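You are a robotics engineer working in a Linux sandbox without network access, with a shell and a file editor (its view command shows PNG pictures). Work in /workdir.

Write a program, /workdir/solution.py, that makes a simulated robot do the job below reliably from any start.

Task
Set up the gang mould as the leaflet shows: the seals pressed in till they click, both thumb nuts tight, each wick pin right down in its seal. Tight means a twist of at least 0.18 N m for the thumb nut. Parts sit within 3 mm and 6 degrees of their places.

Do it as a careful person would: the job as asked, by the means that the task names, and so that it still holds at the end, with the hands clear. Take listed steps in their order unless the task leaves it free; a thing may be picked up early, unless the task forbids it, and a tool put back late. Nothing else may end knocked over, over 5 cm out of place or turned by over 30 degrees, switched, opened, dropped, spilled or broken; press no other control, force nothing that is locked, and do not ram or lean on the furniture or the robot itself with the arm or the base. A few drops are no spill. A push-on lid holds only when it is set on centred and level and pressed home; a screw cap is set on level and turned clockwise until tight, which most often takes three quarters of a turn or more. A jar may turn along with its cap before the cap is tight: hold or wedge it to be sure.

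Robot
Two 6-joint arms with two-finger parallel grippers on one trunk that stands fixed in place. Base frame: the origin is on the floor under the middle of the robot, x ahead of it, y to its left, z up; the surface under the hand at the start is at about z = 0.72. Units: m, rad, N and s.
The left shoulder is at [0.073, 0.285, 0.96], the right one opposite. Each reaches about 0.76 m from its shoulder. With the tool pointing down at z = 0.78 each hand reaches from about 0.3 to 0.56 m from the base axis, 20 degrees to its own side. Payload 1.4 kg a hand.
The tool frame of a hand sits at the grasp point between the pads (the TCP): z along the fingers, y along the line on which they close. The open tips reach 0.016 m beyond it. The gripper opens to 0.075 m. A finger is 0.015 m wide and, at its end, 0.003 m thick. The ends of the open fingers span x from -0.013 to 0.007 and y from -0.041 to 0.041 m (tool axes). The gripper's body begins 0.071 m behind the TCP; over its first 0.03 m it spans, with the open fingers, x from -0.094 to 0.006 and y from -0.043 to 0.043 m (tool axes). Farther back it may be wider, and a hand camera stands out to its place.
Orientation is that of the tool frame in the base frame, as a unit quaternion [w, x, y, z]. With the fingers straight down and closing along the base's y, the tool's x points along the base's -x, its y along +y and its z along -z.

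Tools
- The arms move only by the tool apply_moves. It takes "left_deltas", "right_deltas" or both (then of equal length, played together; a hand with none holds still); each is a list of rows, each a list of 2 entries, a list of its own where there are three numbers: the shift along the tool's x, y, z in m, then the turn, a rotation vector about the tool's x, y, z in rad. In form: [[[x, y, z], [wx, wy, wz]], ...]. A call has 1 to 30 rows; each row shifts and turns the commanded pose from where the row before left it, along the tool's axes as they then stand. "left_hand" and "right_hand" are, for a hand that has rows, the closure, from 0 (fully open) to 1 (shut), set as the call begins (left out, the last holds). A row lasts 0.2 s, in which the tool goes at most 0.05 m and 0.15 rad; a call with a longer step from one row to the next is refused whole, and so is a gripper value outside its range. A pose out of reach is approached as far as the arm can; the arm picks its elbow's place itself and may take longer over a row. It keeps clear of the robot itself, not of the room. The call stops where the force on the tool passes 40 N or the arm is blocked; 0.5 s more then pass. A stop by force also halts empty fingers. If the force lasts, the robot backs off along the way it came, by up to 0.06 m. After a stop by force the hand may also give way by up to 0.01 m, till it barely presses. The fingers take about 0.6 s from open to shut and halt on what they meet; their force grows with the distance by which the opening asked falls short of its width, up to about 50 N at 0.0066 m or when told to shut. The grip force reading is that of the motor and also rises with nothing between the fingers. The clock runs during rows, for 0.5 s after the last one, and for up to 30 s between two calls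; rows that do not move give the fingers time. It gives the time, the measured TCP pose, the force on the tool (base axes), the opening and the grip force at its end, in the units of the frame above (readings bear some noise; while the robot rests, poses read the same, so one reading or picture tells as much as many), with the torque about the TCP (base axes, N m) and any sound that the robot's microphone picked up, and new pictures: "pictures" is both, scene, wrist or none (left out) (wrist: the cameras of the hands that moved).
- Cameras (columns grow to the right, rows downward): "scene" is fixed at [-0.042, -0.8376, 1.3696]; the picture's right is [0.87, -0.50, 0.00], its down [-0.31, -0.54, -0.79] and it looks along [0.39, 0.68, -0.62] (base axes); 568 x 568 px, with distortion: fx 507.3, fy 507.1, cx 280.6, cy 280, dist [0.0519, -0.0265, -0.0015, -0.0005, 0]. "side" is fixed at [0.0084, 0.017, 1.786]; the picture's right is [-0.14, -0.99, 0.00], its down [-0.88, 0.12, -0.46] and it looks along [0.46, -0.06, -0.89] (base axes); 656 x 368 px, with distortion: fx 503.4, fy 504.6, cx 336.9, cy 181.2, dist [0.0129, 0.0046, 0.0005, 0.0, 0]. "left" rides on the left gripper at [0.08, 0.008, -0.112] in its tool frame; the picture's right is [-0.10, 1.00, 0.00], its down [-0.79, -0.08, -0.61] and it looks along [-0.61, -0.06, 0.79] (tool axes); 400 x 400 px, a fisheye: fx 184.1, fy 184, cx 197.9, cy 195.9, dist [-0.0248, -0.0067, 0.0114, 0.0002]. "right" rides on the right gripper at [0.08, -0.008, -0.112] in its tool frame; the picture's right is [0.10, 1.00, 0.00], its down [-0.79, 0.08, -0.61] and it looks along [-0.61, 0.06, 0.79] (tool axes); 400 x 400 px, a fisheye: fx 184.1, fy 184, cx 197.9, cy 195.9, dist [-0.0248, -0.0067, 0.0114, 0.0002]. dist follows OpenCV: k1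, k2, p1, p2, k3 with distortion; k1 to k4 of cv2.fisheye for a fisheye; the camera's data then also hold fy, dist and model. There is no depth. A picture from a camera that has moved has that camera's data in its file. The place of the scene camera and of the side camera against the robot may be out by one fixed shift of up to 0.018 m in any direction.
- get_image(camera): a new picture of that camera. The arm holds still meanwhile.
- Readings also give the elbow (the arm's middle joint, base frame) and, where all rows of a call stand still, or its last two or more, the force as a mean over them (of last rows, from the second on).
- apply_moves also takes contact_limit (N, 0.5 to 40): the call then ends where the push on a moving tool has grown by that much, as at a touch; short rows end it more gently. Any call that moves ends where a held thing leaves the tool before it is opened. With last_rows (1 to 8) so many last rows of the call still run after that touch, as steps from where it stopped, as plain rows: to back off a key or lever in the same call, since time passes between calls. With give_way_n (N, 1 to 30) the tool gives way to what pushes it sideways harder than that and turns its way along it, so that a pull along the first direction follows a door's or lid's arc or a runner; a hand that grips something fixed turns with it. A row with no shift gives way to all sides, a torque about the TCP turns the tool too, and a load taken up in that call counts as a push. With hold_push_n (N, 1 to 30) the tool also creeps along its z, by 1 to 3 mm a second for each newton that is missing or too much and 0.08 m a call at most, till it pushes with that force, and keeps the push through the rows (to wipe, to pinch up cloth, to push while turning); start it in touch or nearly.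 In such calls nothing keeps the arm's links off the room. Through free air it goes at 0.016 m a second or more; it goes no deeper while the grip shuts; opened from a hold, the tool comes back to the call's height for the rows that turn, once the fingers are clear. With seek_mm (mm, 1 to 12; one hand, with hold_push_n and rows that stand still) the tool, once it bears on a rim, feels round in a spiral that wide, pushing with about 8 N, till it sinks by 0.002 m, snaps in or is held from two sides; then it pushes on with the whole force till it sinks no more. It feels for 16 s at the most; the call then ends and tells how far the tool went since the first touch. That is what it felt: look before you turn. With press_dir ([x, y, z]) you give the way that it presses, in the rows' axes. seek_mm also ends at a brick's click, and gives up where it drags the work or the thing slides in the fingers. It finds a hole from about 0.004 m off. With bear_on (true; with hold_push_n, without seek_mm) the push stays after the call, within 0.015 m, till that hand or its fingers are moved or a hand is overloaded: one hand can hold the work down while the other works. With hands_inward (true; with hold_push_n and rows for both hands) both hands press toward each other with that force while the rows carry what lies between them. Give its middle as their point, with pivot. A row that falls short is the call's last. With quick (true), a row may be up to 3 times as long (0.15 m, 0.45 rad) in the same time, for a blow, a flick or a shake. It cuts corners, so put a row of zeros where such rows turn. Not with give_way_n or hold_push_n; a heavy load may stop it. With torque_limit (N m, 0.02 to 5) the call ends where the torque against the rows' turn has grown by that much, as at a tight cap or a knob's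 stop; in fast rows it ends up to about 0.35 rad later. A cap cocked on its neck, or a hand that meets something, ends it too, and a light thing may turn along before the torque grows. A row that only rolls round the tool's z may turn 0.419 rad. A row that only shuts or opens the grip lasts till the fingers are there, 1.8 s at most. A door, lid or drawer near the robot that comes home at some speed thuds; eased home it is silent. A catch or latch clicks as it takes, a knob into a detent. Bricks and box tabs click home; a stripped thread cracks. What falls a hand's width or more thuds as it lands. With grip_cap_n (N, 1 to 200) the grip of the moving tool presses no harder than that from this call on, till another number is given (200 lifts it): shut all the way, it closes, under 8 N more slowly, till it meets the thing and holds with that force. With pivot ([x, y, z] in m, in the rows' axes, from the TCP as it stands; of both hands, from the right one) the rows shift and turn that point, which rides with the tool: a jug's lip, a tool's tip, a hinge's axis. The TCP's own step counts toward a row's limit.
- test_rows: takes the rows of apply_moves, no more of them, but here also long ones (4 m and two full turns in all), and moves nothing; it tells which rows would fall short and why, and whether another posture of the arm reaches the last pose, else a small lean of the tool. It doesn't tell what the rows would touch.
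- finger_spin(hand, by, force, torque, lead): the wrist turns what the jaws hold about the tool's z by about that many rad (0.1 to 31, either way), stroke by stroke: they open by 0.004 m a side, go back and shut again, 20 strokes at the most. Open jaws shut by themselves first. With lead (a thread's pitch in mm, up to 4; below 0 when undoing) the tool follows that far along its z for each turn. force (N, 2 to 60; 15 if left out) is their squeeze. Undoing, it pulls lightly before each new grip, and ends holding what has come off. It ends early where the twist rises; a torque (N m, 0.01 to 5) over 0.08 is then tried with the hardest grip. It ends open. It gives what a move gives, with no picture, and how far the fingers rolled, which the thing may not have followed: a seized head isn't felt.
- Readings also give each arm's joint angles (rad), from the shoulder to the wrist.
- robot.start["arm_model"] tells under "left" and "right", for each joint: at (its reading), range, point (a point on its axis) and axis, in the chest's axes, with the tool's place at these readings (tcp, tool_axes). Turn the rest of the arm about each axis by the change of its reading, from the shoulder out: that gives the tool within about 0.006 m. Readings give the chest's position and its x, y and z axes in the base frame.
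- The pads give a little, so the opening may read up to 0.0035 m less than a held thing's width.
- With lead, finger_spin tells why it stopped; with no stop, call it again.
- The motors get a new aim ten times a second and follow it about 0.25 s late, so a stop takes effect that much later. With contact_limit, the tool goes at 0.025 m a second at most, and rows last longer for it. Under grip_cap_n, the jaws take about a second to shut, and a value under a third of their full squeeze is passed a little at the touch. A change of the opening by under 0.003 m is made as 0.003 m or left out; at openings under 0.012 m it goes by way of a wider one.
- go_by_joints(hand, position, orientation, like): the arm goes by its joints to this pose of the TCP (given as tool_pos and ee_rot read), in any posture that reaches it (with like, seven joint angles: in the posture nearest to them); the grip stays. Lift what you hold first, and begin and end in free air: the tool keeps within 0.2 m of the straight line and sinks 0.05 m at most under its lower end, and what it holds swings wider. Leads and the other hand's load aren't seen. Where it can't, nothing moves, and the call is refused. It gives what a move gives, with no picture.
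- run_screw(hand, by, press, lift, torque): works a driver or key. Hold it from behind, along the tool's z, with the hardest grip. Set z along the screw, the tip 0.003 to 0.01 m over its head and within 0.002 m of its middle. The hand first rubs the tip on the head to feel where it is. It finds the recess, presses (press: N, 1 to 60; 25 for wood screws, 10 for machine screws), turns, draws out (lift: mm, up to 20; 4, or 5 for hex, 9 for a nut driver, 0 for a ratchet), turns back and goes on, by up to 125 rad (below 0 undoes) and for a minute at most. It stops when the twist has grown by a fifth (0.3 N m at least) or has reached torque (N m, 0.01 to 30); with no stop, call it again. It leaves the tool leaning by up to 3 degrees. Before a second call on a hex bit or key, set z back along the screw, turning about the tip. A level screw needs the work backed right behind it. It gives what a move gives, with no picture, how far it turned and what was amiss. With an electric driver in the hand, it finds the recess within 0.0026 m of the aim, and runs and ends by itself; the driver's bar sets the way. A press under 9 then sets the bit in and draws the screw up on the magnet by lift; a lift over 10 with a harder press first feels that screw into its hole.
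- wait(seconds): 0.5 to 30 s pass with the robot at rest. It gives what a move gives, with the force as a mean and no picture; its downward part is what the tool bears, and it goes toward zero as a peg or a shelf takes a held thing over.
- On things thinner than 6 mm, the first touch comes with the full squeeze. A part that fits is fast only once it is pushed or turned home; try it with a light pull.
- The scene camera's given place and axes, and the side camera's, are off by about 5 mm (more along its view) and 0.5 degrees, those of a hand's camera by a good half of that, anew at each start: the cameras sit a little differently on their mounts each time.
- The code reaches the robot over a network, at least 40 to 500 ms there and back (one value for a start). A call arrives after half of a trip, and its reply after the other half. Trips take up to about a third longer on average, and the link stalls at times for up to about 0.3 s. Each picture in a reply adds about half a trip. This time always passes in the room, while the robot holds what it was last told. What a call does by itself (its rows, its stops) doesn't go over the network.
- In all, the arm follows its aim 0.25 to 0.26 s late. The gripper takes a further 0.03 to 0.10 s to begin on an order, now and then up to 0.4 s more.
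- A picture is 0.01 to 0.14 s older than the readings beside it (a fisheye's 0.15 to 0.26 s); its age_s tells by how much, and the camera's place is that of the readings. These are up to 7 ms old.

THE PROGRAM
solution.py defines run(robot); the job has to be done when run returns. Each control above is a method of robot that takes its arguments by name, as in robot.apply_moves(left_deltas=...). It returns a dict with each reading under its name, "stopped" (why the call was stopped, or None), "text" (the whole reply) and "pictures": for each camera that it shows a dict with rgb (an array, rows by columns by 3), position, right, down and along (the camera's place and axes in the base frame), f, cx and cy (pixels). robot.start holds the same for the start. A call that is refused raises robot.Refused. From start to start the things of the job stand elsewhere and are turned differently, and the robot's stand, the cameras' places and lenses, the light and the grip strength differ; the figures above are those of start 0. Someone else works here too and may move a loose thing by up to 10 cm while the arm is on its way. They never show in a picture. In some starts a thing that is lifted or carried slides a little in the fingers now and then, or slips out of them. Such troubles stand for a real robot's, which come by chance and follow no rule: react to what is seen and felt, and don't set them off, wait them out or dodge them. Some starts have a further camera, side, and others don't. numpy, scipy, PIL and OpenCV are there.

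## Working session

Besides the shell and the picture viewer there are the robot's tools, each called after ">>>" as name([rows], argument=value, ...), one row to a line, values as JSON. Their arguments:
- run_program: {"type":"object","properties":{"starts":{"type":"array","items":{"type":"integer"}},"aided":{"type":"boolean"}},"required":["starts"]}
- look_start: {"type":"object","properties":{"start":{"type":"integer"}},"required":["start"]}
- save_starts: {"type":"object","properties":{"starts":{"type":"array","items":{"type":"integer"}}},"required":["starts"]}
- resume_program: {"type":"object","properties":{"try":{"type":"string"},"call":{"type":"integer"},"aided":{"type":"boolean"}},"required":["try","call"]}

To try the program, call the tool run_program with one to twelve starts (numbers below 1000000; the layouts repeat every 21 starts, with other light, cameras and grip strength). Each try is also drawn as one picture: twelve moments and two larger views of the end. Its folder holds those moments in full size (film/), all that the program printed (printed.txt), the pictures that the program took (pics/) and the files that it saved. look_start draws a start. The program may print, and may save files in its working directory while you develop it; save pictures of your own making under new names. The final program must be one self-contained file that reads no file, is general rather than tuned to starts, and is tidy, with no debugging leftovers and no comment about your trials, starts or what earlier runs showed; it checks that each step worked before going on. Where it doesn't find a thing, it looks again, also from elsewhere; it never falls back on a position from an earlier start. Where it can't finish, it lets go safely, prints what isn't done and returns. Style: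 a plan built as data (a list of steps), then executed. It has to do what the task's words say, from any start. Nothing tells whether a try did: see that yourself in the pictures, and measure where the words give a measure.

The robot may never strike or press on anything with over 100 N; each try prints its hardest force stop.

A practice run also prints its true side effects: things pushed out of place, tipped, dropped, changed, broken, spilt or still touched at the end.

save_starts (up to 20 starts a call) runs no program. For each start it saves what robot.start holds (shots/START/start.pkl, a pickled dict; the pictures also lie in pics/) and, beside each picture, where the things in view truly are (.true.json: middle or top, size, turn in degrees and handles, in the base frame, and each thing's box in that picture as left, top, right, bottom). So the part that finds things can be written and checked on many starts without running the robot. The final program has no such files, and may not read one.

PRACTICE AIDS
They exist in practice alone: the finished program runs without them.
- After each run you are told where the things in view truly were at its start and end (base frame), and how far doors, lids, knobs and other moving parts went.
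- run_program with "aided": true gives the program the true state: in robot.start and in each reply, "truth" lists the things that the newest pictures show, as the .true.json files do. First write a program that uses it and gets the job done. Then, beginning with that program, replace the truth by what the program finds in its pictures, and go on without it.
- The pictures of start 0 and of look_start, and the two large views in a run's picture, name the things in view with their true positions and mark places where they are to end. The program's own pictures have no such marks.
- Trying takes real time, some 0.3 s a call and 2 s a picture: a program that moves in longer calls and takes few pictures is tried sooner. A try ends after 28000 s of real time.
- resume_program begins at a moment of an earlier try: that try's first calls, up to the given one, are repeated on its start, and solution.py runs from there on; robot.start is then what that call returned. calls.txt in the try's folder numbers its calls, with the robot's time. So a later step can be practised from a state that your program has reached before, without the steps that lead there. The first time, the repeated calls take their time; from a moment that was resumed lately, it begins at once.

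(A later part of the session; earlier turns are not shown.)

View /workdir/tmp/m216.png

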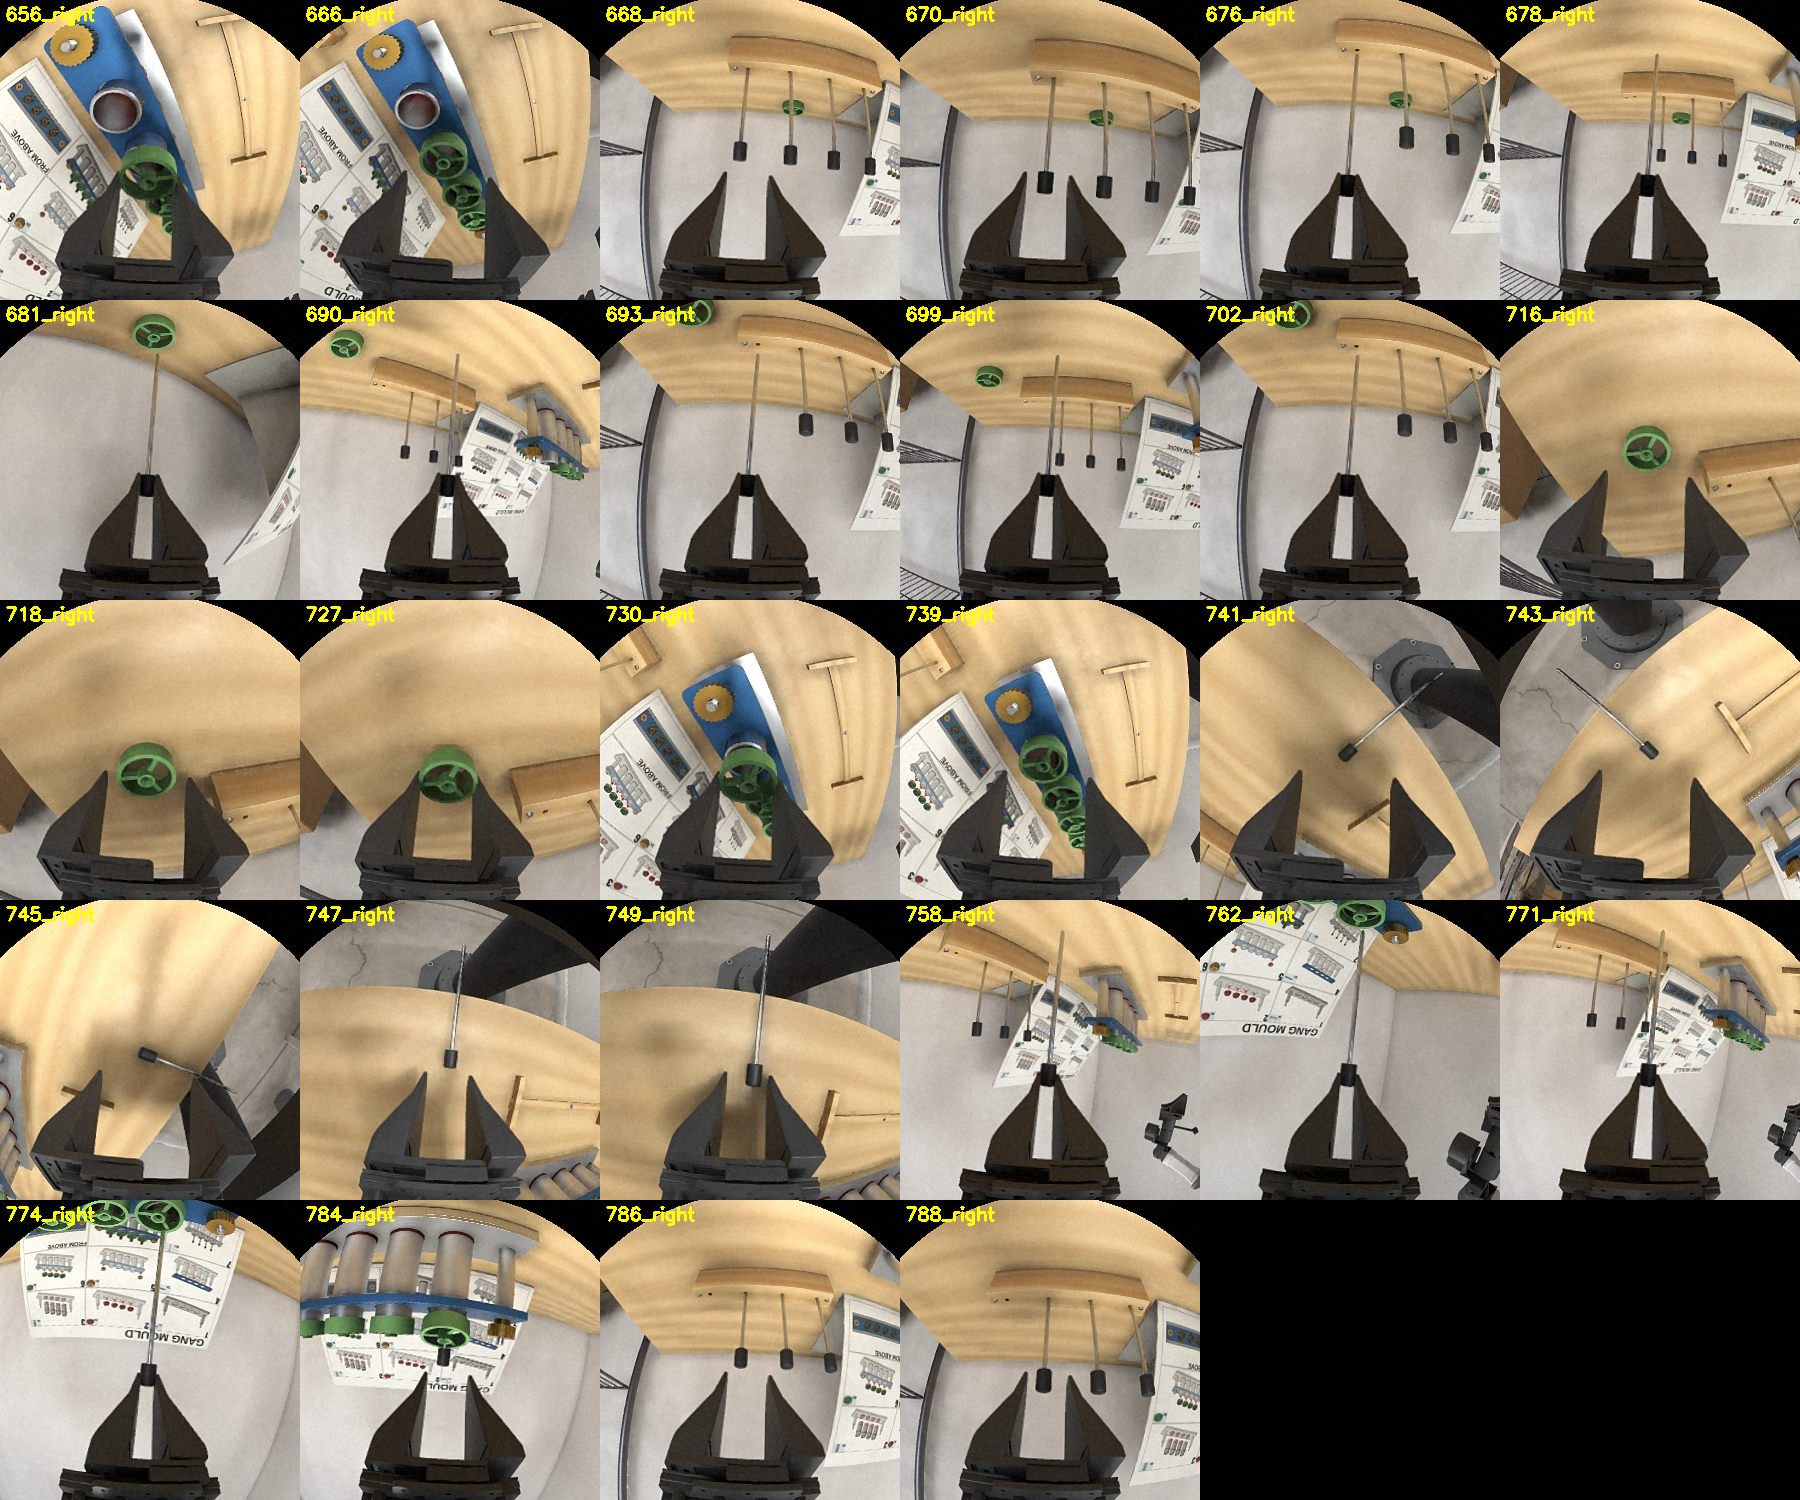

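```bash
cd /workdir && cp -r s s_043 && wc -l s/*.py && cat s/i_steps.py
```

```text
   161 s/a_geometry.py
   210 s/b_shapes.py
   214 s/c_vision.py
   234 s/d_arm.py
   212 s/e_finding.py
    95 s/f_paths.py
   328 s/g_bench.py
   404 s/h_handling.py
   347 s/i_steps.py
    59 s/j_plan.py
    55 s/y_dev.py
  2319 total
# ---------------------------------------------------------------- the steps of the job

NUT_GAP = NUTS.width + 0.012
TIGHT = 0.25  # twist beyond the wrist's own friction
ASTRAY = shift(MM * np.array(list(product((-6, 0, 6), (-6, 0, 6), (0, 7, 14)))))
GAUGE_SPOTS = 2 * [[-0.12, -0.02, 0.05], [-0.15, -0.06, 0.06], [-0.11, -0.1, 0.045]]  # seen from the rack
PIN_NUDGES = shift(MM * np.array([[[0, 0, 0], [-3, 0, 0], [3, 0, 0]], [[0, 0, 0], [0, 3, 0], [0, -3, 0]],
                                  [[0, 0, 0], [-5, 0, 0], [5, 0, 0]], [[0, 0, 0], [0, 5, 0], [0, -5, 0]]]))


class Job(Handler):
    """Seats each kind of part in its own way, and checks that it sits."""

    def lower(self, arm, goal, heights):
        """Works the held part down its seat, stop by stop."""
        for height in heights:
            tool = shift(height * Z) @ goal @ inv(arm.hold)
            arm.slide(tool, 0.03)
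            for push in (2.0, 3.0, 4.0):
                arm.wiggle(arm.joints_for(tool), place_of(arm.hold), push, 0.5 * push)
                if self.is_down(arm, goal, height + 0.003):
                    break
            else:
                raise Trouble(f"the {arm.part.kind.name} sticks on its way down")

    def sits(self, arm, part, proud=0.0):
        """Looks whether a part that was let go is in its seat, or at most `proud` above it."""
        kind, halfway = part.kind, shift(proud / 2 * Z)
        frame = part.seat @ shift(kind.spot[1] * Z)
        for look in range(3):
            if look:
                arm.setbacks.append(arm.tool())
                arm = self.face(part)
            view = self.look(arm)
            match = best_fit(view, [(kind.shape, part.seat @ halfway)], spread(0.002, 0.002 + proud / 3, 0.03, 1e-5),
                             frame @ halfway, self.others(part), ASTRAY)
            pose, offset = match.pose @ shift(-kind.spot[1] * Z), place_of(match.pose - frame)
            note('  seen', kind.name, match.count, f2([match.support, spot_share(view, pose, *kind.spot)]), mm(six_of(inv(frame) @ match.pose)))  #D
            if match.support > (0.4 if spot_share(view, pose, *kind.spot) > 0.15 else 0.7):
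                part.pose = pose
                offset, ray = offset - np.clip(offset[2], 0, proud) * Z, place_of(frame) - view.eye
                offset -= 0.6 * ray * (offset @ ray) / (ray @ ray)  # the distance from the camera is the least certain
                return norm(offset) < 0.0045 and (part.clicked or kind is not SEALS)
        self.dropped.add(kind.name)
        self.parts.remove(part)
        raise Trouble(f"the {kind.name} is not at its place")

    def face(self, part):
        """Brings a camera close to the seat of a part; returns its arm."""
        kind, seating = part.kind, self.seating(part.kind, part.seat, part)
        arm = min(self.arms, key=lambda arm: seating[arm].min())
        k, j = np.unravel_index(seating[arm].argmin(), seating[arm].shape)
        self.park(self.other(arm))
        arm.open_to(kind.width + 0.012)
        self.travel(arm, part.seat @ turn(2, kind.yaws[j]) @ inv(kind.holds[k]) @ shift(-BACK_OFF * Z))
        return arm

    def put(self, kind, y, insert, proud=0.0):
        """Sees to it that a part of this kind sits in its seat, and returns it. `insert` takes it in, in the hand."""
        seat = self.seat(kind, y)
        part = self.brought_to(seat)
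        if part and part.seated:
            return part
        for arm in self.arms:
            if arm.part and arm.part is not part:
                self.put_back(arm)
        if not part or part in [arm.part for arm in self.arms] or not self.sits(self.face(part), part, proud):
            arm, goal = self.fetch(kind, seat)
            part = arm.part
            part.seat = seat
            insert(arm, goal)
            self.let_go(arm)
            if not self.sits(arm, part, proud):
                raise Trouble(f"the {kind.name} does not sit right")
        part.pose, part.seated = seat, True
        return part

    def press_seal(self, y):
        """Presses a seal into its pocket, harder and harder till it clicks."""
        def clicks(arm):
            q = arm.q
            for force in (18, 22, 26, 30, 33):
                arm.press(q, place_of(arm.hold), force)
                self.is_down(arm, arm.part.seat, 0)  #D
                if arm.part.clicked:
                    return True
            arm.glide([q])
            return False

        def insert(arm, goal):
            for _ in self.entries(arm, shift(SEALS.entry * Z) @ goal, 0.0016):
                if clicks(arm):
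                    return
                arm.open_to(SEALS.width + 0.008)  # lets a seal that is askew in the fingers lie flat
                arm.send([STILL] * 3)
                if not self.take_hold(arm, SEALS, goal @ inv(arm.hold)):
                    raise Trouble("the fingers missed the seal")
                if clicks(arm):
                    return

        self.put(SEALS, y, insert)

    def stand_tube(self, y):
        """Stands a tube on its seal, with the collar up."""
        def insert(arm, goal):
            self.enter(arm, shift(TUBES.entry * Z) @ goal, 0.0045)
            self.lower(arm, goal, [0])

        self.put(TUBES, y, insert)

    def lay_plate(self):
        """Checks that all tubes stand, and lowers the plate over them and over the studs."""
        def insert(arm, goal):
            self.travel(arm, shift(0.55 * place_of(self.rest - goal) * [1, 1, 0] + 0.06 * Z) @ goal @ inv(arm.hold))
            self.measure_hold(arm)
            self.enter(arm, shift(PLATES.entry * Z) @ goal, 0.0045)
            self.lower(arm, goal, [0.02, 0.01, 0])

        for y in POCKETS:
            self.stand_tube(y)
        self.put(PLATES, 0, insert)

    def fasten_nut(self, y):
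        """Drops a nut onto its stud, screws it tight and looks whether it bears on the plate."""
        def insert(arm, goal):
            self.enter(arm, shift(NUTS.entry * Z) @ goal, 0.0045)
            self.lower(arm, goal, [0.015, 0.007])

        nut = self.put(NUTS, y, insert, proud=0.008)
        nut.seated = False
        if not self.sits(self.tighten(nut), nut):
            raise Trouble("the nut is not down on the plate")
        nut.pose, nut.seated = nut.seat, True

    def widest_stroke(self, nut):
        """The arm that can best turn a nut, and its tool's poses over one clockwise stroke."""
        holds, options = grips(0.0145), []
        for arm in self.arms:
            costs = self.rate(arm, holds, nut.pose @ turn(2, YAWS), 0.004, NUT_GAP, self.obstacles(nut))
            for span in range(3, 15):
                worst = np.lib.stride_tricks.sliding_window_view(costs, span + 1, axis=1).max(-1)
                k, first = np.unravel_index(worst.argmin(), worst.shape)
                yaws = np.linspace(YAWS[first + span], YAWS[first], 4 * int(span / 1.7) + 5)
                options.append((worst[k, first] + 8 / span, arm, nut.pose @ turn(2, yaws) @ inv(holds[k])))
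        cost, arm, tools = min(options, key=lambda option: option[0])
        note('stroke', arm.side, f2(cost), len(tools), f2(np.arccos(-tools[0, 2, 2]) / DEG))  #D
        if cost == np.inf:
            raise Trouble("no hand can turn the nut")
        return arm, tools

    def twist(self, arm, q, wait, **options):
        """One stroke with the fingers shut, and the way back with them open; returns the readings at its end."""
        arm.closure = 1.0
        with suppress(Trouble):
            arm.play(np.vstack([q[:1]] * wait + [arm.pressing(q[1:], TIP, -Z)]), **options)
        reading, reached = arm.reading, norm(q - arm.aim).argmin()
        note('   twist', options, len(q), reading[arm.side + "_moment"][2], reached, mm(arm.opening))  #D
        arm.open_to(NUT_GAP)
        arm.play([arm.aim] * (3 if reading["stopped"] else 1) + list(q[reached::-1]), quick=True)
        return reading

    def holds_out(self, arm, q, force):
        """Whether the nut stops a slow stroke with the twist that it needs."""
        arm.grip(force)
        arm.send([STILL] * 2)
        return "torque grew" in (self.twist(arm, q, 0, torque_limit=TIGHT)["stopped"] or "")

    def tighten(self, nut):
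        """Runs a nut down its stud with quick strokes till it stops two firm ones; returns the arm that did it."""
        arm, tools = self.widest_stroke(nut)
        self.park(self.other(arm))
        arm.open_to(NUT_GAP)
        self.travel(arm, tools[0] @ shift(-BACK_OFF * Z))
        for _ in range(2):
            self.look(arm)
            arm.slide(tools[0])
        q, moments, force = arm.joints_for(tools), [], 30
        for number in range(1, 1400 // len(q)):
            reading = self.twist(arm, q[::4], 3, grip_cap_n=15, quick=True)
            if reading[arm.side + "_gripper_width"] < NUTS.width / 2 and not reading["stopped"]:
                raise Trouble("the fingers miss the nut")
            moments.append(reading[arm.side + "_moment"][2])
            if reading["stopped"] or moments[-1] > np.median(moments) + 0.06 or number % 9 == 0:
                if self.holds_out(arm, q[:13], force) and self.holds_out(arm, q[:13], force):
                    arm.slide(arm.tool() @ shift(-BACK_OFF * Z))
                    return arm
                force += 3
        raise Trouble("the nut does not go tight")

    def set_cap(self, y):
        """Sets a cap on its tube, and returns it."""
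        def insert(arm, goal):
            self.enter(arm, shift(CAPS.entry * Z) @ goal, 0.004)
            self.lower(arm, goal, [0])

        try:
            return self.put(CAPS, y, insert)
        except OutOfReach:
            behind = [cap for cap in self.loose(CAPS) if cap.kind is CAPS and (inv(self.rack) @ cap.pose)[0, 3] > 0]
            if not behind:
                raise
            self.drag_out(behind[0])
            return self.put(CAPS, y, insert)

    def gauge_pin(self, arm):
        """Holds the pin over bare table, in front of the rack if it can, to see where its point is."""
        yaw = yaw_of(arm.tool() @ arm.hold)
        for spot in [*carry(self.rack, GAUGE_SPOTS), *(carry(spot, 0.05 * Z) for spot in self.free_spots())]:
            poses = standing(*spot, YAWS)
            costs = self.rate(arm, arm.hold[None], poses, 0, PINS.width, self.obstacles(arm.part))[0]
            if costs.min() < np.inf:
                self.travel(arm, poses[(costs + 0.3 * abs(YAWS - yaw)).argmin()] @ inv(arm.hold))
                if self.measure_hold(arm, with_point=True):
                    return
        raise Trouble("the pin's point is not seen")

    def thread(self, arm, mouth, cap=None):
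        """Gets the held pin's point into a cap's hub, or else into a hole of the rack; returns where it went in."""
        for nudges in PIN_NUDGES:
            self.gauge_pin(arm)
            view = self.hover(arm, mouth)
            if cap:
                self.locate(cap, view)
                mouth = standing(*carry(cap.pose, HUB_TOP * Z), yaw_of(mouth))
            for aim in (mouth if cap else find_hole(view, mouth)) @ nudges:
                note('   aim', mm(place_of(aim - mouth)))  #D
                self.peck(arm, aim, 0.012)
                if self.is_down(arm, aim, -0.008, 0.006):
                    return aim
                arm.wiggle(arm.joints_for(shift(-0.006 * Z) @ aim @ inv(arm.hold)), TIP, 2.0, 0.9)
                if self.is_down(arm, aim, -0.008, 0.0085):
                    return aim
                if self.offset(arm, aim)[2] < -0.006:  # it has slid off to one side, or turned in the fingers
                    break
            arm.come_down(shift(2 * HOVER * Z) @ mouth @ inv(arm.hold))
        raise Trouble("the pin's point does not go into its hole")

    def rack_pin(self, arm):
        """Stands the held pin in the hole of the rack that it came from."""
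        pin = arm.part
        for _ in range(2):
            mouth = self.thread(arm, standing(*place_of(pin.home)[:2], TABLE + RACK_TOP, yaw_of(pin.home)))
            foot = shift((PINS.foot - RACK_TOP) * Z) @ mouth
            arm.go_on_down(foot @ inv(arm.hold), 0.04)
            if self.is_down(arm, foot, 0.004, 0.006):
                self.let_go(arm)
                pin.pose = standing(*place_of(pin.home))
                return
            self.lift(arm)
        raise Trouble("the pin does not go down into the rack")

    def push_pin(self, y):
        """Threads a pin through its cap and presses it right down into the seal."""
        def insert(arm, goal):
            self.thread(arm, shift(PINS.entry * Z) @ goal, cap)
            arm.go_on_down(shift(0.003 * Z) @ goal @ inv(arm.hold), 0.05)
            if not self.is_down(arm, goal, 0.017, 0.0065):
                raise Trouble("the pin's point is beside the hole of its seal")
            q = arm.joints_for(goal @ inv(arm.hold))
            for force in (8, 12, 16):
                arm.press(q, TIP, force)
                if self.is_down(arm, goal, 0.001, 0.01) and force > 8:
                    return
            if not self.is_down(arm, goal, 0.004, 0.012):
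                raise Trouble("the pin does not go down into its seal")

        cap = self.set_cap(y)
        self.put(PINS, y, insert)

    def drag_out(self, cap):
        """Gets a cap from behind the pins: hooks it with one of them, drags it round the rack and puts the pin back."""
        x, y, _ = carry(inv(self.rack), place_of(cap.pose))
        corners = np.array([[x, y, 0], [min(x, 0.055), min(y, -0.14), 0], [-0.045, min(y, -0.15), 0]])
        legs = [np.linspace(a, b, 5)[:-1] for a, b in zip(corners, corners[1:])]
        way = carry(self.rack, np.vstack([*legs, corners[-1]]))
        poses = standing(way[:, :1], way[:, 1:2], TABLE + 0.007, YAWS).reshape(-1, 4, 4)
        arm, options = self.arms[1], []
        for pin in self.loose(PINS):
            taking = self.taking(arm, PINS, pin.pose, self.obstacles(pin))
            dragging = self.rate(arm, PINS.holds, poses, 0.027, PINS.width, self.obstacles(pin))
            dragging = dragging.reshape(-1, len(way), len(YAWS)).max(1)
            total = taking.min(1) + dragging.min(1)
            k = total.argmin()
            options.append((total[k], pin, PINS.holds[k], YAWS[taking[k].argmin()], YAWS[dragging[k].argmin()]))
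        cost, pin, hold, taking_yaw, dragging_yaw = min(options, key=lambda option: option[0])
        note('drag', f2([cost, np.arccos(-hold[2, 2]) / DEG, taking_yaw / DEG, dragging_yaw / DEG]), mm(place_of(pin.pose)), mm(corners))  #D
        if cost == np.inf:
            raise Trouble("a cap is out of reach")
        self.pick(arm, pin, hold, taking_yaw)
        self.thread(arm, standing(*carry(cap.pose, HUB_TOP * Z), dragging_yaw), cap)
        for corner in carry(self.rack, corners[1:]):
            arm.slide(standing(*corner[:2], TABLE + 0.007, dragging_yaw) @ inv(arm.hold), 0.05)
        cap.pose = standing(*place_of(arm.tool() @ arm.hold)[:2])
        arm.slide(shift(0.03 * Z) @ arm.tool())
        self.put_back(arm)

    def put_back(self, arm):
        """Returns the held part to where it was taken from, or else puts it down in a free place."""
        part = arm.part
        part.seat = None
        if tilt_of(part.home) > 0.3:
            part.kind = FALLEN.get(part.kind, part.kind)
        try:
            if part.kind is PINS:
                self.rack_pin(arm)
            else:
                self.set_down(arm, part.home)
                part.doubtful |= part.kind in TWO_FACED
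        except Trouble:
            if not arm.holding:
                raise
            self.set_aside(arm)

    def note_fall(self, part, pose):
        """A part has left the hand at that pose: it is lost, and the loose ones below it have to be checked again."""
        part.pose = pose
        self.dropped.add(part.kind.name)
        loosest = TUBES if self.loose(PLATES) or part.kind.shape is PLATE else CAPS
        for other in self.parts:
            if other.kind is loosest and part.kind.shape.distance(carry(inv(pose), place_of(other.pose))) < 0.17:
                other.seated = False
        self.lose(part)

    def recover(self, afresh):
        """After a trouble: lifts what is still held clear, or puts it back to begin afresh, and frees empty hands."""
        for arm in self.arms:
            part = arm.part
            arm.glide([arm.q])
            if abs(arm.aim - posture(arm, *PARK)).max() > 0.1:
                arm.setbacks.append(arm.tool())
            if arm.holding and not part.clicked:
                with suppress(Trouble):
                    self.lift(arm)
                if afresh or part.seat is None:
                    self.put_back(arm)
            elif abs(arm.aim - posture(arm, *PARK)).max() > 0.1:
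                if part:
                    self.note_fall(part, arm.tool() @ arm.hold)
                arm.part, arm.weight = None, 0.0
                arm.open_to(arm.opening + 0.01)
                arm.send([STILL] * 2)
                with suppress(Trouble):
                    arm.slide(arm.tool() @ shift(-BACK_OFF * Z))
        if self.rack is not None and any(map(self.missing, KINDS)):
            self.look_again()
```

```bash
cd /workdir && cat s/j_plan.py && cat runs/043_start216/printed.txt
```

```text
# ---------------------------------------------------------------- the plan


@dataclass
class Step:
    text: str
    action: callable
    arguments: tuple = ()


def for_each(text, action, places):
    return [Step(text.format(number), action, (y,)) for number, y in enumerate(places, 1)]


PLAN = [
    Step("find the mould and its parts", Job.survey),
    Step("bring out the parts that stand behind the mould", Job.bring_out),
    *for_each("press seal {} in till it clicks", Job.press_seal, POCKETS),
    *for_each("stand tube {} on its seal", Job.stand_tube, POCKETS),
    Step("lay the clamp plate over the tubes", Job.lay_plate),
    *for_each("screw thumb nut {} tight", Job.fasten_nut, POSTS),
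    *for_each("set cap {} on its tube", Job.set_cap, POCKETS[::-1]),
    *for_each("push wick pin {} down into its seal", Job.push_pin, POCKETS[::-1]),
]
ATTEMPTS = 10
FAULTS = (Trouble, ValueError)  # the second comes of a measurement that makes no sense


def perform(job, step):
    """Does a step; after a trouble it recovers and tries again."""
    for attempt in range(ATTEMPTS):
        try:
            if attempt:
                job.recover(afresh=attempt % 2 == 0)
            return step.action(job, *step.arguments)
        except FAULTS as trouble:
            note(traceback.format_exc()) if not isinstance(trouble, Trouble) else None  #D
            print(f"Could not yet {step.text}: {trouble}.")
            note('TROUBLE', job.robot.n, step.text, trouble)  #D
    raise Trouble(f"could not {step.text}")


def run(robot):
    job, todo = Job(robot), list(PLAN)
    old = resumed(robot)  #D
    if old: job, todo = old, PLAN[old.__dict__.get('done', 2 + sum(p.seated for p in old.parts)):]; job.__class__ = Job  #D
    try:
        while todo:
            perform(job, todo[0])
            todo.pop(0)
            job.done = len(PLAN) - len(todo); checkpoint(job, PLAN[job.done - 1].action.__name__)  #D
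        print("The mould is set up.")
    except Trouble as trouble:
        print(f"Stopping: {trouble}. Not done: {'; '.join(step.text for step in todo)}.")
        with suppress(*FAULTS):
            job.recover(afresh=True)
    for arm in job.arms:
        with suppress(*FAULTS):
            job.park(arm)
Could not yet screw thumb nut 1 tight: the right arm stopped: stopped in row 6 (right hand): the held thing left the tool; the commanded pose is now the measured one.
Could not yet screw thumb nut 1 tight: the nut is not where it was.
Could not yet push wick pin 1 down into its seal: the pin's point is beside the hole of its seal.
The mould is set up.
```

```bash
cd /workdir && cat s/h_handling.py
```

```text
# ---------------------------------------------------------------- taking and placing

HOVER = 0.006
SLIDES = [(down * MM, sideways * MM, tilt)  # ways in which a part may have moved between the fingers
          for tilt, sideways, down in product((0, -0.1, 0.1), (0, -4, 4), (0, 4, 8, -4))]
NUDGES = [MM * max(k - 1, 0) ** 0.5 * 0.7 * np.array([np.cos(2.4 * k), np.sin(2.4 * k), 0]) for k in range(16)]


@dataclass
class Move:
    """One way to carry a part: by which arm, in which hold, turned how at the start, and to which pose."""
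    cost: float
    arm: Arm
    part: Part
    hold: np.ndarray
    yaw: float
    goal: np.ndarray
    final: bool


class Handler(Bench):
    """Takes parts up and brings them to their places."""

    def taking(self, arm, kind, pose, things):
        """The cost of taking a standing part up, or of setting it down, for each hold and turn."""
        return self.rate(arm, kind.holds, pose @ turn(2, kind.yaws), kind.exit, kind.width + 0.016, things)

    def best_move(self, parts, goals):
        """The best way to bring one of the parts to one of the goals: (pose, costs by arm, further cost, final)."""
        kind, moves = parts[0].kind, []
        for arm, part in product(self.arms, parts):
            first = self.taking(arm, kind, part.pose, self.obstacles(part))
            for pose, costs, further, final in goals:
                total = first.min(1) + costs[arm].min(1)
                k = total.argmin()
                moves.append(Move(total[k] + further, arm, part, kind.holds[k], kind.yaws[first[k].argmin()],
                                  pose @ turn(2, kind.yaws[costs[arm][k].argmin()]), final))
        return min(moves, key=lambda move: move.cost)

    def stopovers(self, kind, seating):
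        """Goals on the table from which a hand can bring a part on to its seat."""
        goals = []
        for spot in self.free_spots():
            costs = {arm: self.taking(arm, kind, spot, self.obstacles() + [(MOULD, self.base)]) for arm in self.arms}
            onward = min((costs[arm].min(1) + seating[arm].min(1)).min() for arm in self.arms)
            goals.append((spot, costs, onward + 0.5, False))
        return goals

    def layings(self, part, tilts, holds=None):
        """Goals at which a fallen part touches the table at one of those tilts (degrees), the first being the best.

        It costs more to lay it so that it could roll toward the table's edge.
        """
        kind, things, goals = part.kind, self.obstacles(part), []
        kind = kind if holds is None else replace(kind, holds=holds)
        for spot, tilt in product(self.free_spots(part)[:3], tilts):
            for yaw in YAWS[::3] if tilt % 180 else [0]:
                pose = spot @ turn(2, yaw) @ kind.shape.lying(tilt * DEG)
                if clearance(shift(0.015 * Z) @ pose, load_balls(kind.shape, np.eye(4)), things) > 0.012:
                    costs = {arm: self.taking(arm, kind, pose, things) for arm in self.arms}
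                    rolling = (60 < tilt < 120) * abs(pose[1, 2]) * np.exp((self.edge - spot[0, 3]) / 0.08)
                    goals.append((pose, costs, 3 * abs(tilt - tilts[0]) * DEG + 5 * rolling, False))
        return goals

    def best_turn(self, part, seat):
        """The best move that stands a fallen part up, or lays it so that the next can. A pin goes on to its seat."""
        kind, side = part.kind, part.kind.rests[0]
        if kind.leeway:
            goals = self.layings(part, (0, kind.leeway / 2, kind.leeway))
        else:
            awkward = np.where((ALL_PITCHES < 0) | (ALL_PITCHES > PITCHES[-1]), np.inf, 0)[:, None]
            goals = [(seat, {arm: costs + awkward for arm, costs in self.seating(kind, seat, part).items()}, 0, True)]
        for tilts in [(side, side + 7), (180,)] if kind.leeway else [(side,)]:
            onward = {arm: np.min([costs[arm].min(1) + further for _, costs, further, _ in goals], 0)
                      for arm in self.arms}
            for pose, costs, further, _ in self.layings(part, tilts):
                later = min((costs[arm].min(1) + onward[arm]).min() for arm in self.arms)
                goals.append((pose, costs, further + 1 + later, False))
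        return self.best_move([part], goals)

    def best_return(self, plate):
        """The best move that takes a stray plate to its rest, if need be with one edge ahead."""
        goals = []
        for tilt in np.arange(-2, 3) * 16 * DEG:
            pose = self.rest @ shift(0.028 * abs(np.sin(tilt)) * Z) @ turn(1, tilt)
            costs = {arm: self.taking(arm, plate.kind, pose, self.obstacles(plate)) for arm in self.arms}
            goals.append((pose, costs, 3 * abs(tilt), False))
        return self.best_move([plate], goals)

    def seating(self, kind, seat, part=None):
        """For each arm, the cost of seating a part for each hold and turn."""
        return {arm: self.rate(arm, kind.holds, seat @ turn(2, kind.yaws), kind.entry + 4 * HOVER, kind.width + 0.008,
                               self.obstacles(part)) for arm in self.arms}

    def choose(self, kind, seat):
        """The best move that brings a part of this kind to the seat, or nearer to that. A fallen part comes first."""
        for part in self.loose(kind):
            if part.doubtful:
                self.inspect(part)
        astray = self.brought_to(seat)
        parts = [astray] if astray else self.loose(kind)
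        if not parts:
            raise Trouble(f"no {kind.name} is in sight")
        upright = [part for part in parts if part.kind is kind]
        for part in parts:
            if part not in upright:
                move = self.best_return(part) if kind is PLATES else self.best_turn(part, seat)
                if move.cost < np.inf:
                    return move
        if upright:
            seating = self.seating(kind, seat, astray)
            goals = [(seat, seating, 0, True)]
            move = self.best_move(upright, goals)
            if move.cost > 2.2 and not kind.foot and not astray:
                move = self.best_move(upright, goals + self.stopovers(kind, seating))
            if move.cost < np.inf:
                return move
        raise OutOfReach(f"no hand can bring a {kind.name} to its place")

    def bring_out(self):
        """Moves the parts that the growing mould would hide from the hands to free places."""
        def cost(part, things):
            return min(self.taking(arm, part.kind, part.pose, things).min() for arm in self.arms)

        lasting = self.fixtures() + [pin.body for pin in self.loose(PINS)]
        for part in self.loose(TUBES) + self.loose(NUTS) + self.loose(CAPS):
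            later = cost(part, lasting + [(MOULD, self.base)])
            if later > 1.2 and later > cost(part, lasting) + 0.4:
                seating = self.seating(part.kind, self.seat(part.kind, 0))
                move = self.best_move([part], self.stopovers(part.kind, seating))
                note('out', part.kind.name, f2([later, move.cost]), mm(place_of(part.pose)), mm(place_of(move.goal)))  #D
                if move.cost < np.inf:
                    self.pick(move.arm, part, move.hold, move.yaw)
                    self.set_down(move.arm, move.goal)

    def free_spots(self, but=None):
        """A few places on the table, within both hands' reach, with nothing near them."""
        cells = np.array(list(product(np.arange(0.28, 0.47, 0.015), np.arange(-0.3, 0.3, 0.015), [TABLE])))
        gaps = np.min([shape.distance(carry(inv(pose), cells + 0.01 * Z)) for shape, pose in self.obstacles(but)], 0)
        scores = np.minimum(gaps, 0.07) - 0.1 * abs(cells[:, 1]) - 0.1 * abs(cells[:, 0] - 0.36)
        scores[(gaps < 0.04) | (cells[:, 0] < self.edge + 0.035)] = -1
        spots = []
        while len(spots) < 5 and scores.max() > -1:
            spots.append(cells[scores.argmax()])
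            scores[norm(cells - spots[-1]) < 0.06] = -1
        return [shift(spot) for spot in spots]

    def others(self, part):
        return [(RACK, self.rack)] * (part.kind is not PINS) + [other.body for other in self.parts if other is not part]

    def locate(self, part, view, least=0.42):
        """Measures a part in a close view, in which at least that share of its edges has to show."""
        lying = part.kind in UPRIGHT
        if lying:
            match = fit_tumbled([view.keyed(part.kind.key)], *part.body, self.others(part))
        else:
            rise = 0.0012 if part.kind is PINS or part.seated else 0.003
            match = self.match([view], part.kind, part.pose, rise, (6, 4, 3, 2, 1.5, 1), self.others(part))
        note('   locate', part.kind.name, match.count, f2(match.support), mm(place_of(match.pose) - place_of(part.pose)))  #D
        if match.support < least * (0.6 if lying else 1):
            self.lose(part)
            raise Trouble(f"the {part.kind.name} is not where it was")
        part.pose = match.pose

    def close_views(self, part, count):
        """Slanting views of a part from close by and from different sides; none if no hand gets near it."""
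        holds = shift(0.035 * Z) @ grips(0.01, pitches=np.arange(0, 51, 10) * DEG)
        poses = standing(*part.middle, YAWS)
        costs = {arm: self.rate(arm, holds, poses, 0.02, FULL_OPENING, self.obstacles()) for arm in self.arms}
        arm = min(self.arms, key=lambda arm: costs[arm].min())
        for _ in range(count if costs[arm].min() < np.inf else 0):
            self.park(self.other(arm))
            k, j = np.unravel_index(costs[arm].argmin(), costs[arm].shape)
            costs[arm] += 3 * np.exp(-((YAWS - YAWS[j]) / 0.7) ** 2)
            arm.open_to(FULL_OPENING)
            self.travel(arm, poses[j] @ inv(holds[k]))
            yield self.look(arm)

    def inspect(self, part):
        """Finds out which way up a part lies. Of two ways that look alike, that nearer to the expected one counts."""
        lying = FALLEN.get(part.kind, part.kind)
        expected, views = part.middle[:2], list(self.close_views(part, 3))
        part.doubtful = False
        if not views:
            part.kind, part.pose = UPRIGHT[lying], standing(*expected, self.floor(expected))
            return
        scores = self.lying_spots(views, lying) * np.exp(-(norm(GRID - expected) / 0.07) ** 2)
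        for other in self.parts:
            scores[norm(GRID - other.middle[:2]) < 0.022 * (other is not part and other.kind.name == lying.name)] = 0
        xy = (best_spots(scores, 1, 0.15) + [expected])[0]
        ways = ways_of_lying(views, lying, np.r_[xy, self.floor(xy)], self.others(part))
        likely = 0.04 * part.pose[:3, 2] + 0.1 * Z * (lying.name not in self.dropped)
        agreement, pose = max(ways, key=lambda way: way[0] + way[1][:3, 2] @ likely)
        note('inspect', len(LOG) - 1, lying.name, mm(expected), mm(xy), [f2([a, tilt_of(p) / DEG]) for a, p in ways[:4]], f2(agreement))  #D
        part.kind, part.pose = lying, pose
        if agreement < 0.5:
            self.mirages.append(expected)
            self.lose(part)
            raise Trouble(f"the {lying.name} is not where it seemed to be")
        if tilt_of(pose) < 0.3:
            part.kind, part.pose = UPRIGHT[lying], standing(*place_of(pose))

    def lose(self, part):
        """Forgets where a part is. One that was lost at its seat will be looked for there first."""
        if part.seat is None or norm(place_of(part.pose - part.seat)[:2]) > 0.04:
            self.parts.remove(part)
        else:
            part.pose, part.seated = part.seat, False

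    def measure_hold(self, arm, with_point=False):
        """Measures how the part lies between the fingers; returns the view.

        A pin's lean shows only with its point over bare table; None is returned till it is known well.
        """
        view, part = self.look(arm), arm.part
        frame, up = arm.tool() @ shift(TIP), arm.hold[:3, 2]
        slack = np.diag(np.square([0.0015, 0.0005, 0.0015, 0.008, 0.025, 0.008]))
        if part.kind is PINS:
            slack = np.diag(np.square([0.0004, 0.0005, 0.0004, 0.008, 1e-4, 0.008]))
            slack[:3, :3] += np.outer(up, up) * 0.002 ** 2
        slides = rigid([[*(sideways * np.cross(Y, up) - down * up), 0, tilt, 0]
                        for down, sideways, tilt in (SLIDES[:4] if part.kind is PINS else SLIDES)])
        bodies = [(part.kind.shape, arm.tool() @ np.diag([1, share, 1, 1]) @ arm.hold) for share in part.kind.squashes]
        match = best_fit(view, bodies, slack, frame, self.others(part), slides)
        note('   hold', match.count, f2(match.support), mm(six_of(inv(frame) @ match.pose)), mm(arm.opening), 'tip', mm(carry(inv(arm.hold), TIP)))  #D
        if match.support < 0.3 and part.kind is not PINS:
            raise Trouble(f"the {part.kind.name} is not seen in the hand")
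        match.covariance[4, 4] += 0.05 ** 2
        correction = pull_to_rod_end(view, match, match.pose @ shift(-TIP) @ arm.hold) if with_point else 0
        if correction < np.inf:
            arm.hold = shift(TIP) @ inv(frame) @ match.pose @ shift(-TIP) @ arm.hold
            part.pose = arm.tool() @ arm.hold
        return view if correction < 0.008 else None

    def take_hold(self, arm, kind, tool):
        """Shuts the fingers on a part; tells whether they have it by the right width.

        A seal is first held lightly, so that the finger tips can slide down onto its flange.
        """
        for rise in (0, 0.003):
            arm.settle(shift(rise * Z) @ tool)
            arm.grip(4 if kind is SEALS else kind.squeeze)
            note('   gripped', mm(arm.opening), arm.reading[arm.side + '_grasp_force'])  #D
            if arm.opening < kind.width + 0.0015:
                break
            arm.open_to(kind.width + 0.016)
            arm.send([STILL] * 2)
        if not -0.006 < arm.opening - kind.width < 0.0015:
            return False
        if kind is SEALS:
            arm.press(arm.q, TIP, 10)
            arm.grip(kind.squeeze)
            arm.glide([arm.q])
        return True

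    def lift(self, arm):
        """Takes the held part straight up from where it waited, or out of its seat."""
        part, rise = arm.part, arm.part.kind.exit
        if part.seat is not None:
            rise = part.seat[2, 3] + part.kind.entry + 2 * HOVER - (arm.tool() @ arm.hold)[2, 3]
        arm.slide(shift(max(rise, 0) * Z) @ arm.tool())

    def pick(self, arm, part, hold, yaw):
        """Takes a part up."""
        kind = part.kind

        def grasp():
            return part.pose @ turn(2, yaw) @ inv(hold)

        self.park(self.other(arm))
        arm.open_to(kind.width + (0.02 if part.seat is None else 0.012))
        self.travel(arm, grasp() @ shift(-BACK_OFF * Z))
        for least in (0.42, 0.3):
            self.locate(part, self.look(arm), least)
            arm.slide(grasp())
        if not self.take_hold(arm, kind, grasp()):
            self.lose(part)
            raise Trouble(f"the fingers missed the {kind.name}")
        arm.part, arm.hold = part, hold @ shift(six_of(inv(arm.tool() @ hold) @ part.pose @ turn(2, yaw))[:3])
        arm.hold[1, 3], arm.weight = hold[1, 3], kind.weight
        part.clicked = False
        if part.seat is None:
            taken_from = part.home if kind is PINS and part.home is not None else part.pose
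            part.home = shift(place_of(taken_from - part.pose)) @ part.pose @ turn(2, yaw)
        self.lift(arm)
        if kind not in UPRIGHT:
            self.measure_hold(arm)

    def hover(self, arm, mouth):
        """Brings the held part over the mouth of its seat, and takes a picture there."""
        self.travel(arm, shift(4 * HOVER * Z) @ mouth @ inv(arm.hold))
        arm.trails = []
        arm.come_down(shift(2 * HOVER * Z) @ mouth @ inv(arm.hold))
        return self.measure_hold(arm)

    def offset(self, arm, pose):
        """Where the held part's foot is, seen from a place."""
        return place_of(arm.tool() @ arm.hold - pose)

    def peck(self, arm, mouth, depth):
        """Comes down over a mouth till the held part is true to it, then goes that far below it."""
        for _ in range(4):
            arm.come_down(shift(HOVER * Z) @ mouth @ inv(arm.hold))
            miss = self.offset(arm, shift(HOVER * Z) @ mouth)
            note('   over', mm(miss), mm(six_of(inv(mouth) @ arm.tool() @ arm.hold)[3:]))  #D
            if norm(miss * [1, 1, 0.3]) < 0.0013:
                break
        if miss[2] > 0.006:
            raise Trouble(f"something is in the way of the {arm.part.kind.name}")
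        arm.go_on_down(shift(-depth * Z) @ mouth @ inv(arm.hold))

    def is_down(self, arm, pose, height, aside=0.009):
        """Whether the held part's foot is below that height over a place, and not beside it."""
        offset = self.offset(arm, pose)
        note('   at', mm(offset), mm((arm.tool() @ arm.hold)[:2, 2]), arm.reading[arm.side + '_wrist_force'], mm(arm.opening), 'need', mm(height))  #D
        return offset[2] < height and norm(offset[:2]) < aside

    def entries(self, arm, mouth, bite):
        """Tries the held part on its seat's mouth, ever farther from the middle; yields when it sinks that deep."""
        self.hover(arm, mouth)
        brim = 0.0  # how much higher than expected the part has stood on the mouth
        for number, nudge in enumerate(NUDGES, 1):
            self.peck(arm, shift(nudge) @ mouth, 0.004)
            sunk = shift(nudge + (self.offset(arm, mouth)[2] - 0.002) * Z) @ mouth
            arm.wiggle(arm.joints_for(sunk @ inv(arm.hold)), place_of(arm.hold), 2.2, 1.2)
            brim = np.clip(self.offset(arm, mouth)[2] - 0.0003, brim, 0.0015)
            entered = self.is_down(arm, mouth, brim - bite)
            if entered:
                yield
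                arm.glide([arm.q])
            if entered or number % 3 == 0:
                arm.come_down(shift(2 * HOVER * Z) @ mouth @ inv(arm.hold))
                self.measure_hold(arm)
        raise Trouble(f"the {arm.part.kind.name} does not go into its place")

    def enter(self, arm, mouth, bite):
        next(self.entries(arm, mouth, bite))

    def let_go(self, arm):
        """Opens the fingers as wide as the things nearby allow, and backs the hand off."""
        part, arm.weight = arm.part, 0.0
        arm.glide([arm.q])
        part.pose = arm.tool() @ arm.hold
        way = arm.tool() @ shift(np.linspace(0, -BACK_OFF, 5)[:, None] * Z)
        margins, things = np.arange(0.02, 0.004, -0.003), self.obstacles(part)
        gaps = [clearance(way, finger_balls(part.kind.width + margin), things).min() for margin in margins]
        margin = margins[(np.minimum(gaps, margins / 2) + 0.1 * margins).argmax()]
        note('   let go', mm(margin), mm(gaps))  #D
        if part.kind in UPRIGHT:  # it comes to rest between the fingers before it can roll away
            arm.open_to(part.kind.width + 0.004)
            arm.send([STILL] * 10)
        arm.open_to(part.kind.width + margin)
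        arm.part = None
        arm.send([STILL] * 2)
        arm.slide(way[-1])

    def set_down(self, arm, goal):
        """Puts the held part down on the table or on its rest."""
        part = arm.part
        self.travel(arm, shift(0.012 * Z) @ goal @ inv(arm.hold))
        if part.kind not in UPRIGHT:
            with suppress(Trouble):
                self.measure_hold(arm)
        arm.slide(goal @ inv(arm.hold), 0.04)
        arm.press(arm.joints_for(goal @ inv(arm.hold)), place_of(arm.hold), 1.5 + arm.weight)
        self.let_go(arm)
        x, y, _ = place_of(part.pose)
        if part.kind.shape is PLATE:
            if norm(place_of(goal - self.rest)[:2]) < 0.015:
                part.kind, part.pose = PLATES, standing(x, y, PLATE_REST, yaw_of(self.rest))
        elif part.kind not in UPRIGHT or part.kind is FALLEN[TUBES] and tilt_of(goal) < 0.3:
            part.kind, part.pose = UPRIGHT.get(part.kind, part.kind), standing(x, y, goal[2, 3])
        part.doubtful = part.kind in UPRIGHT

    def set_aside(self, arm):
        """Puts the held part down in a free place, in any way that it can lie there."""
        part, options = arm.part, [(np.inf, None)]
        kind = part.kind = FALLEN.get(part.kind, part.kind)
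        tilts = [tilt for tilt in (0, kind.rests[0], 180) if tilt in kind.rests]
        for pose, costs, further, _ in self.layings(part, tilts, arm.hold[None]) if kind in UPRIGHT else ():
            options.append((costs[arm].min() + further, pose @ turn(2, kind.yaws[costs[arm].argmin()])))
        _, goal = min(options, key=lambda option: option[0])
        if goal is None:
            raise Trouble(f"there is no place to put the {kind.name} down")
        self.set_down(arm, goal)

    def fetch(self, kind, seat):
        """Gets a part of this kind into a hand that can seat it; returns that arm and the pose to give the part."""
        for arm in self.arms:
            if arm.part:
                poses, things = seat @ turn(2, kind.yaws), self.obstacles(arm.part)
                costs = self.rate(arm, arm.hold[None], poses, kind.entry + HOVER, kind.width + 0.005, things)
                return arm, poses[costs.argmin()]
        for _ in range(6):
            move = self.choose(kind, seat)
            note('move', kind.name, move.arm.side, f2([move.cost, np.arccos(-move.hold[2, 2]) / DEG, move.yaw / DEG, yaw_of(move.goal) / DEG]), mm(place_of(move.part.pose)), move.final or (mm(place_of(move.goal)), f2([tilt_of(move.part.pose) / DEG, tilt_of(move.goal) / DEG])))  #D
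            self.pick(move.arm, move.part, move.hold, move.yaw)
            if move.final:
                move.part.kind = kind
                return move.arm, move.goal
            self.set_down(move.arm, move.goal)
        raise Trouble(f"no hand can bring a {kind.name} to its place")
```

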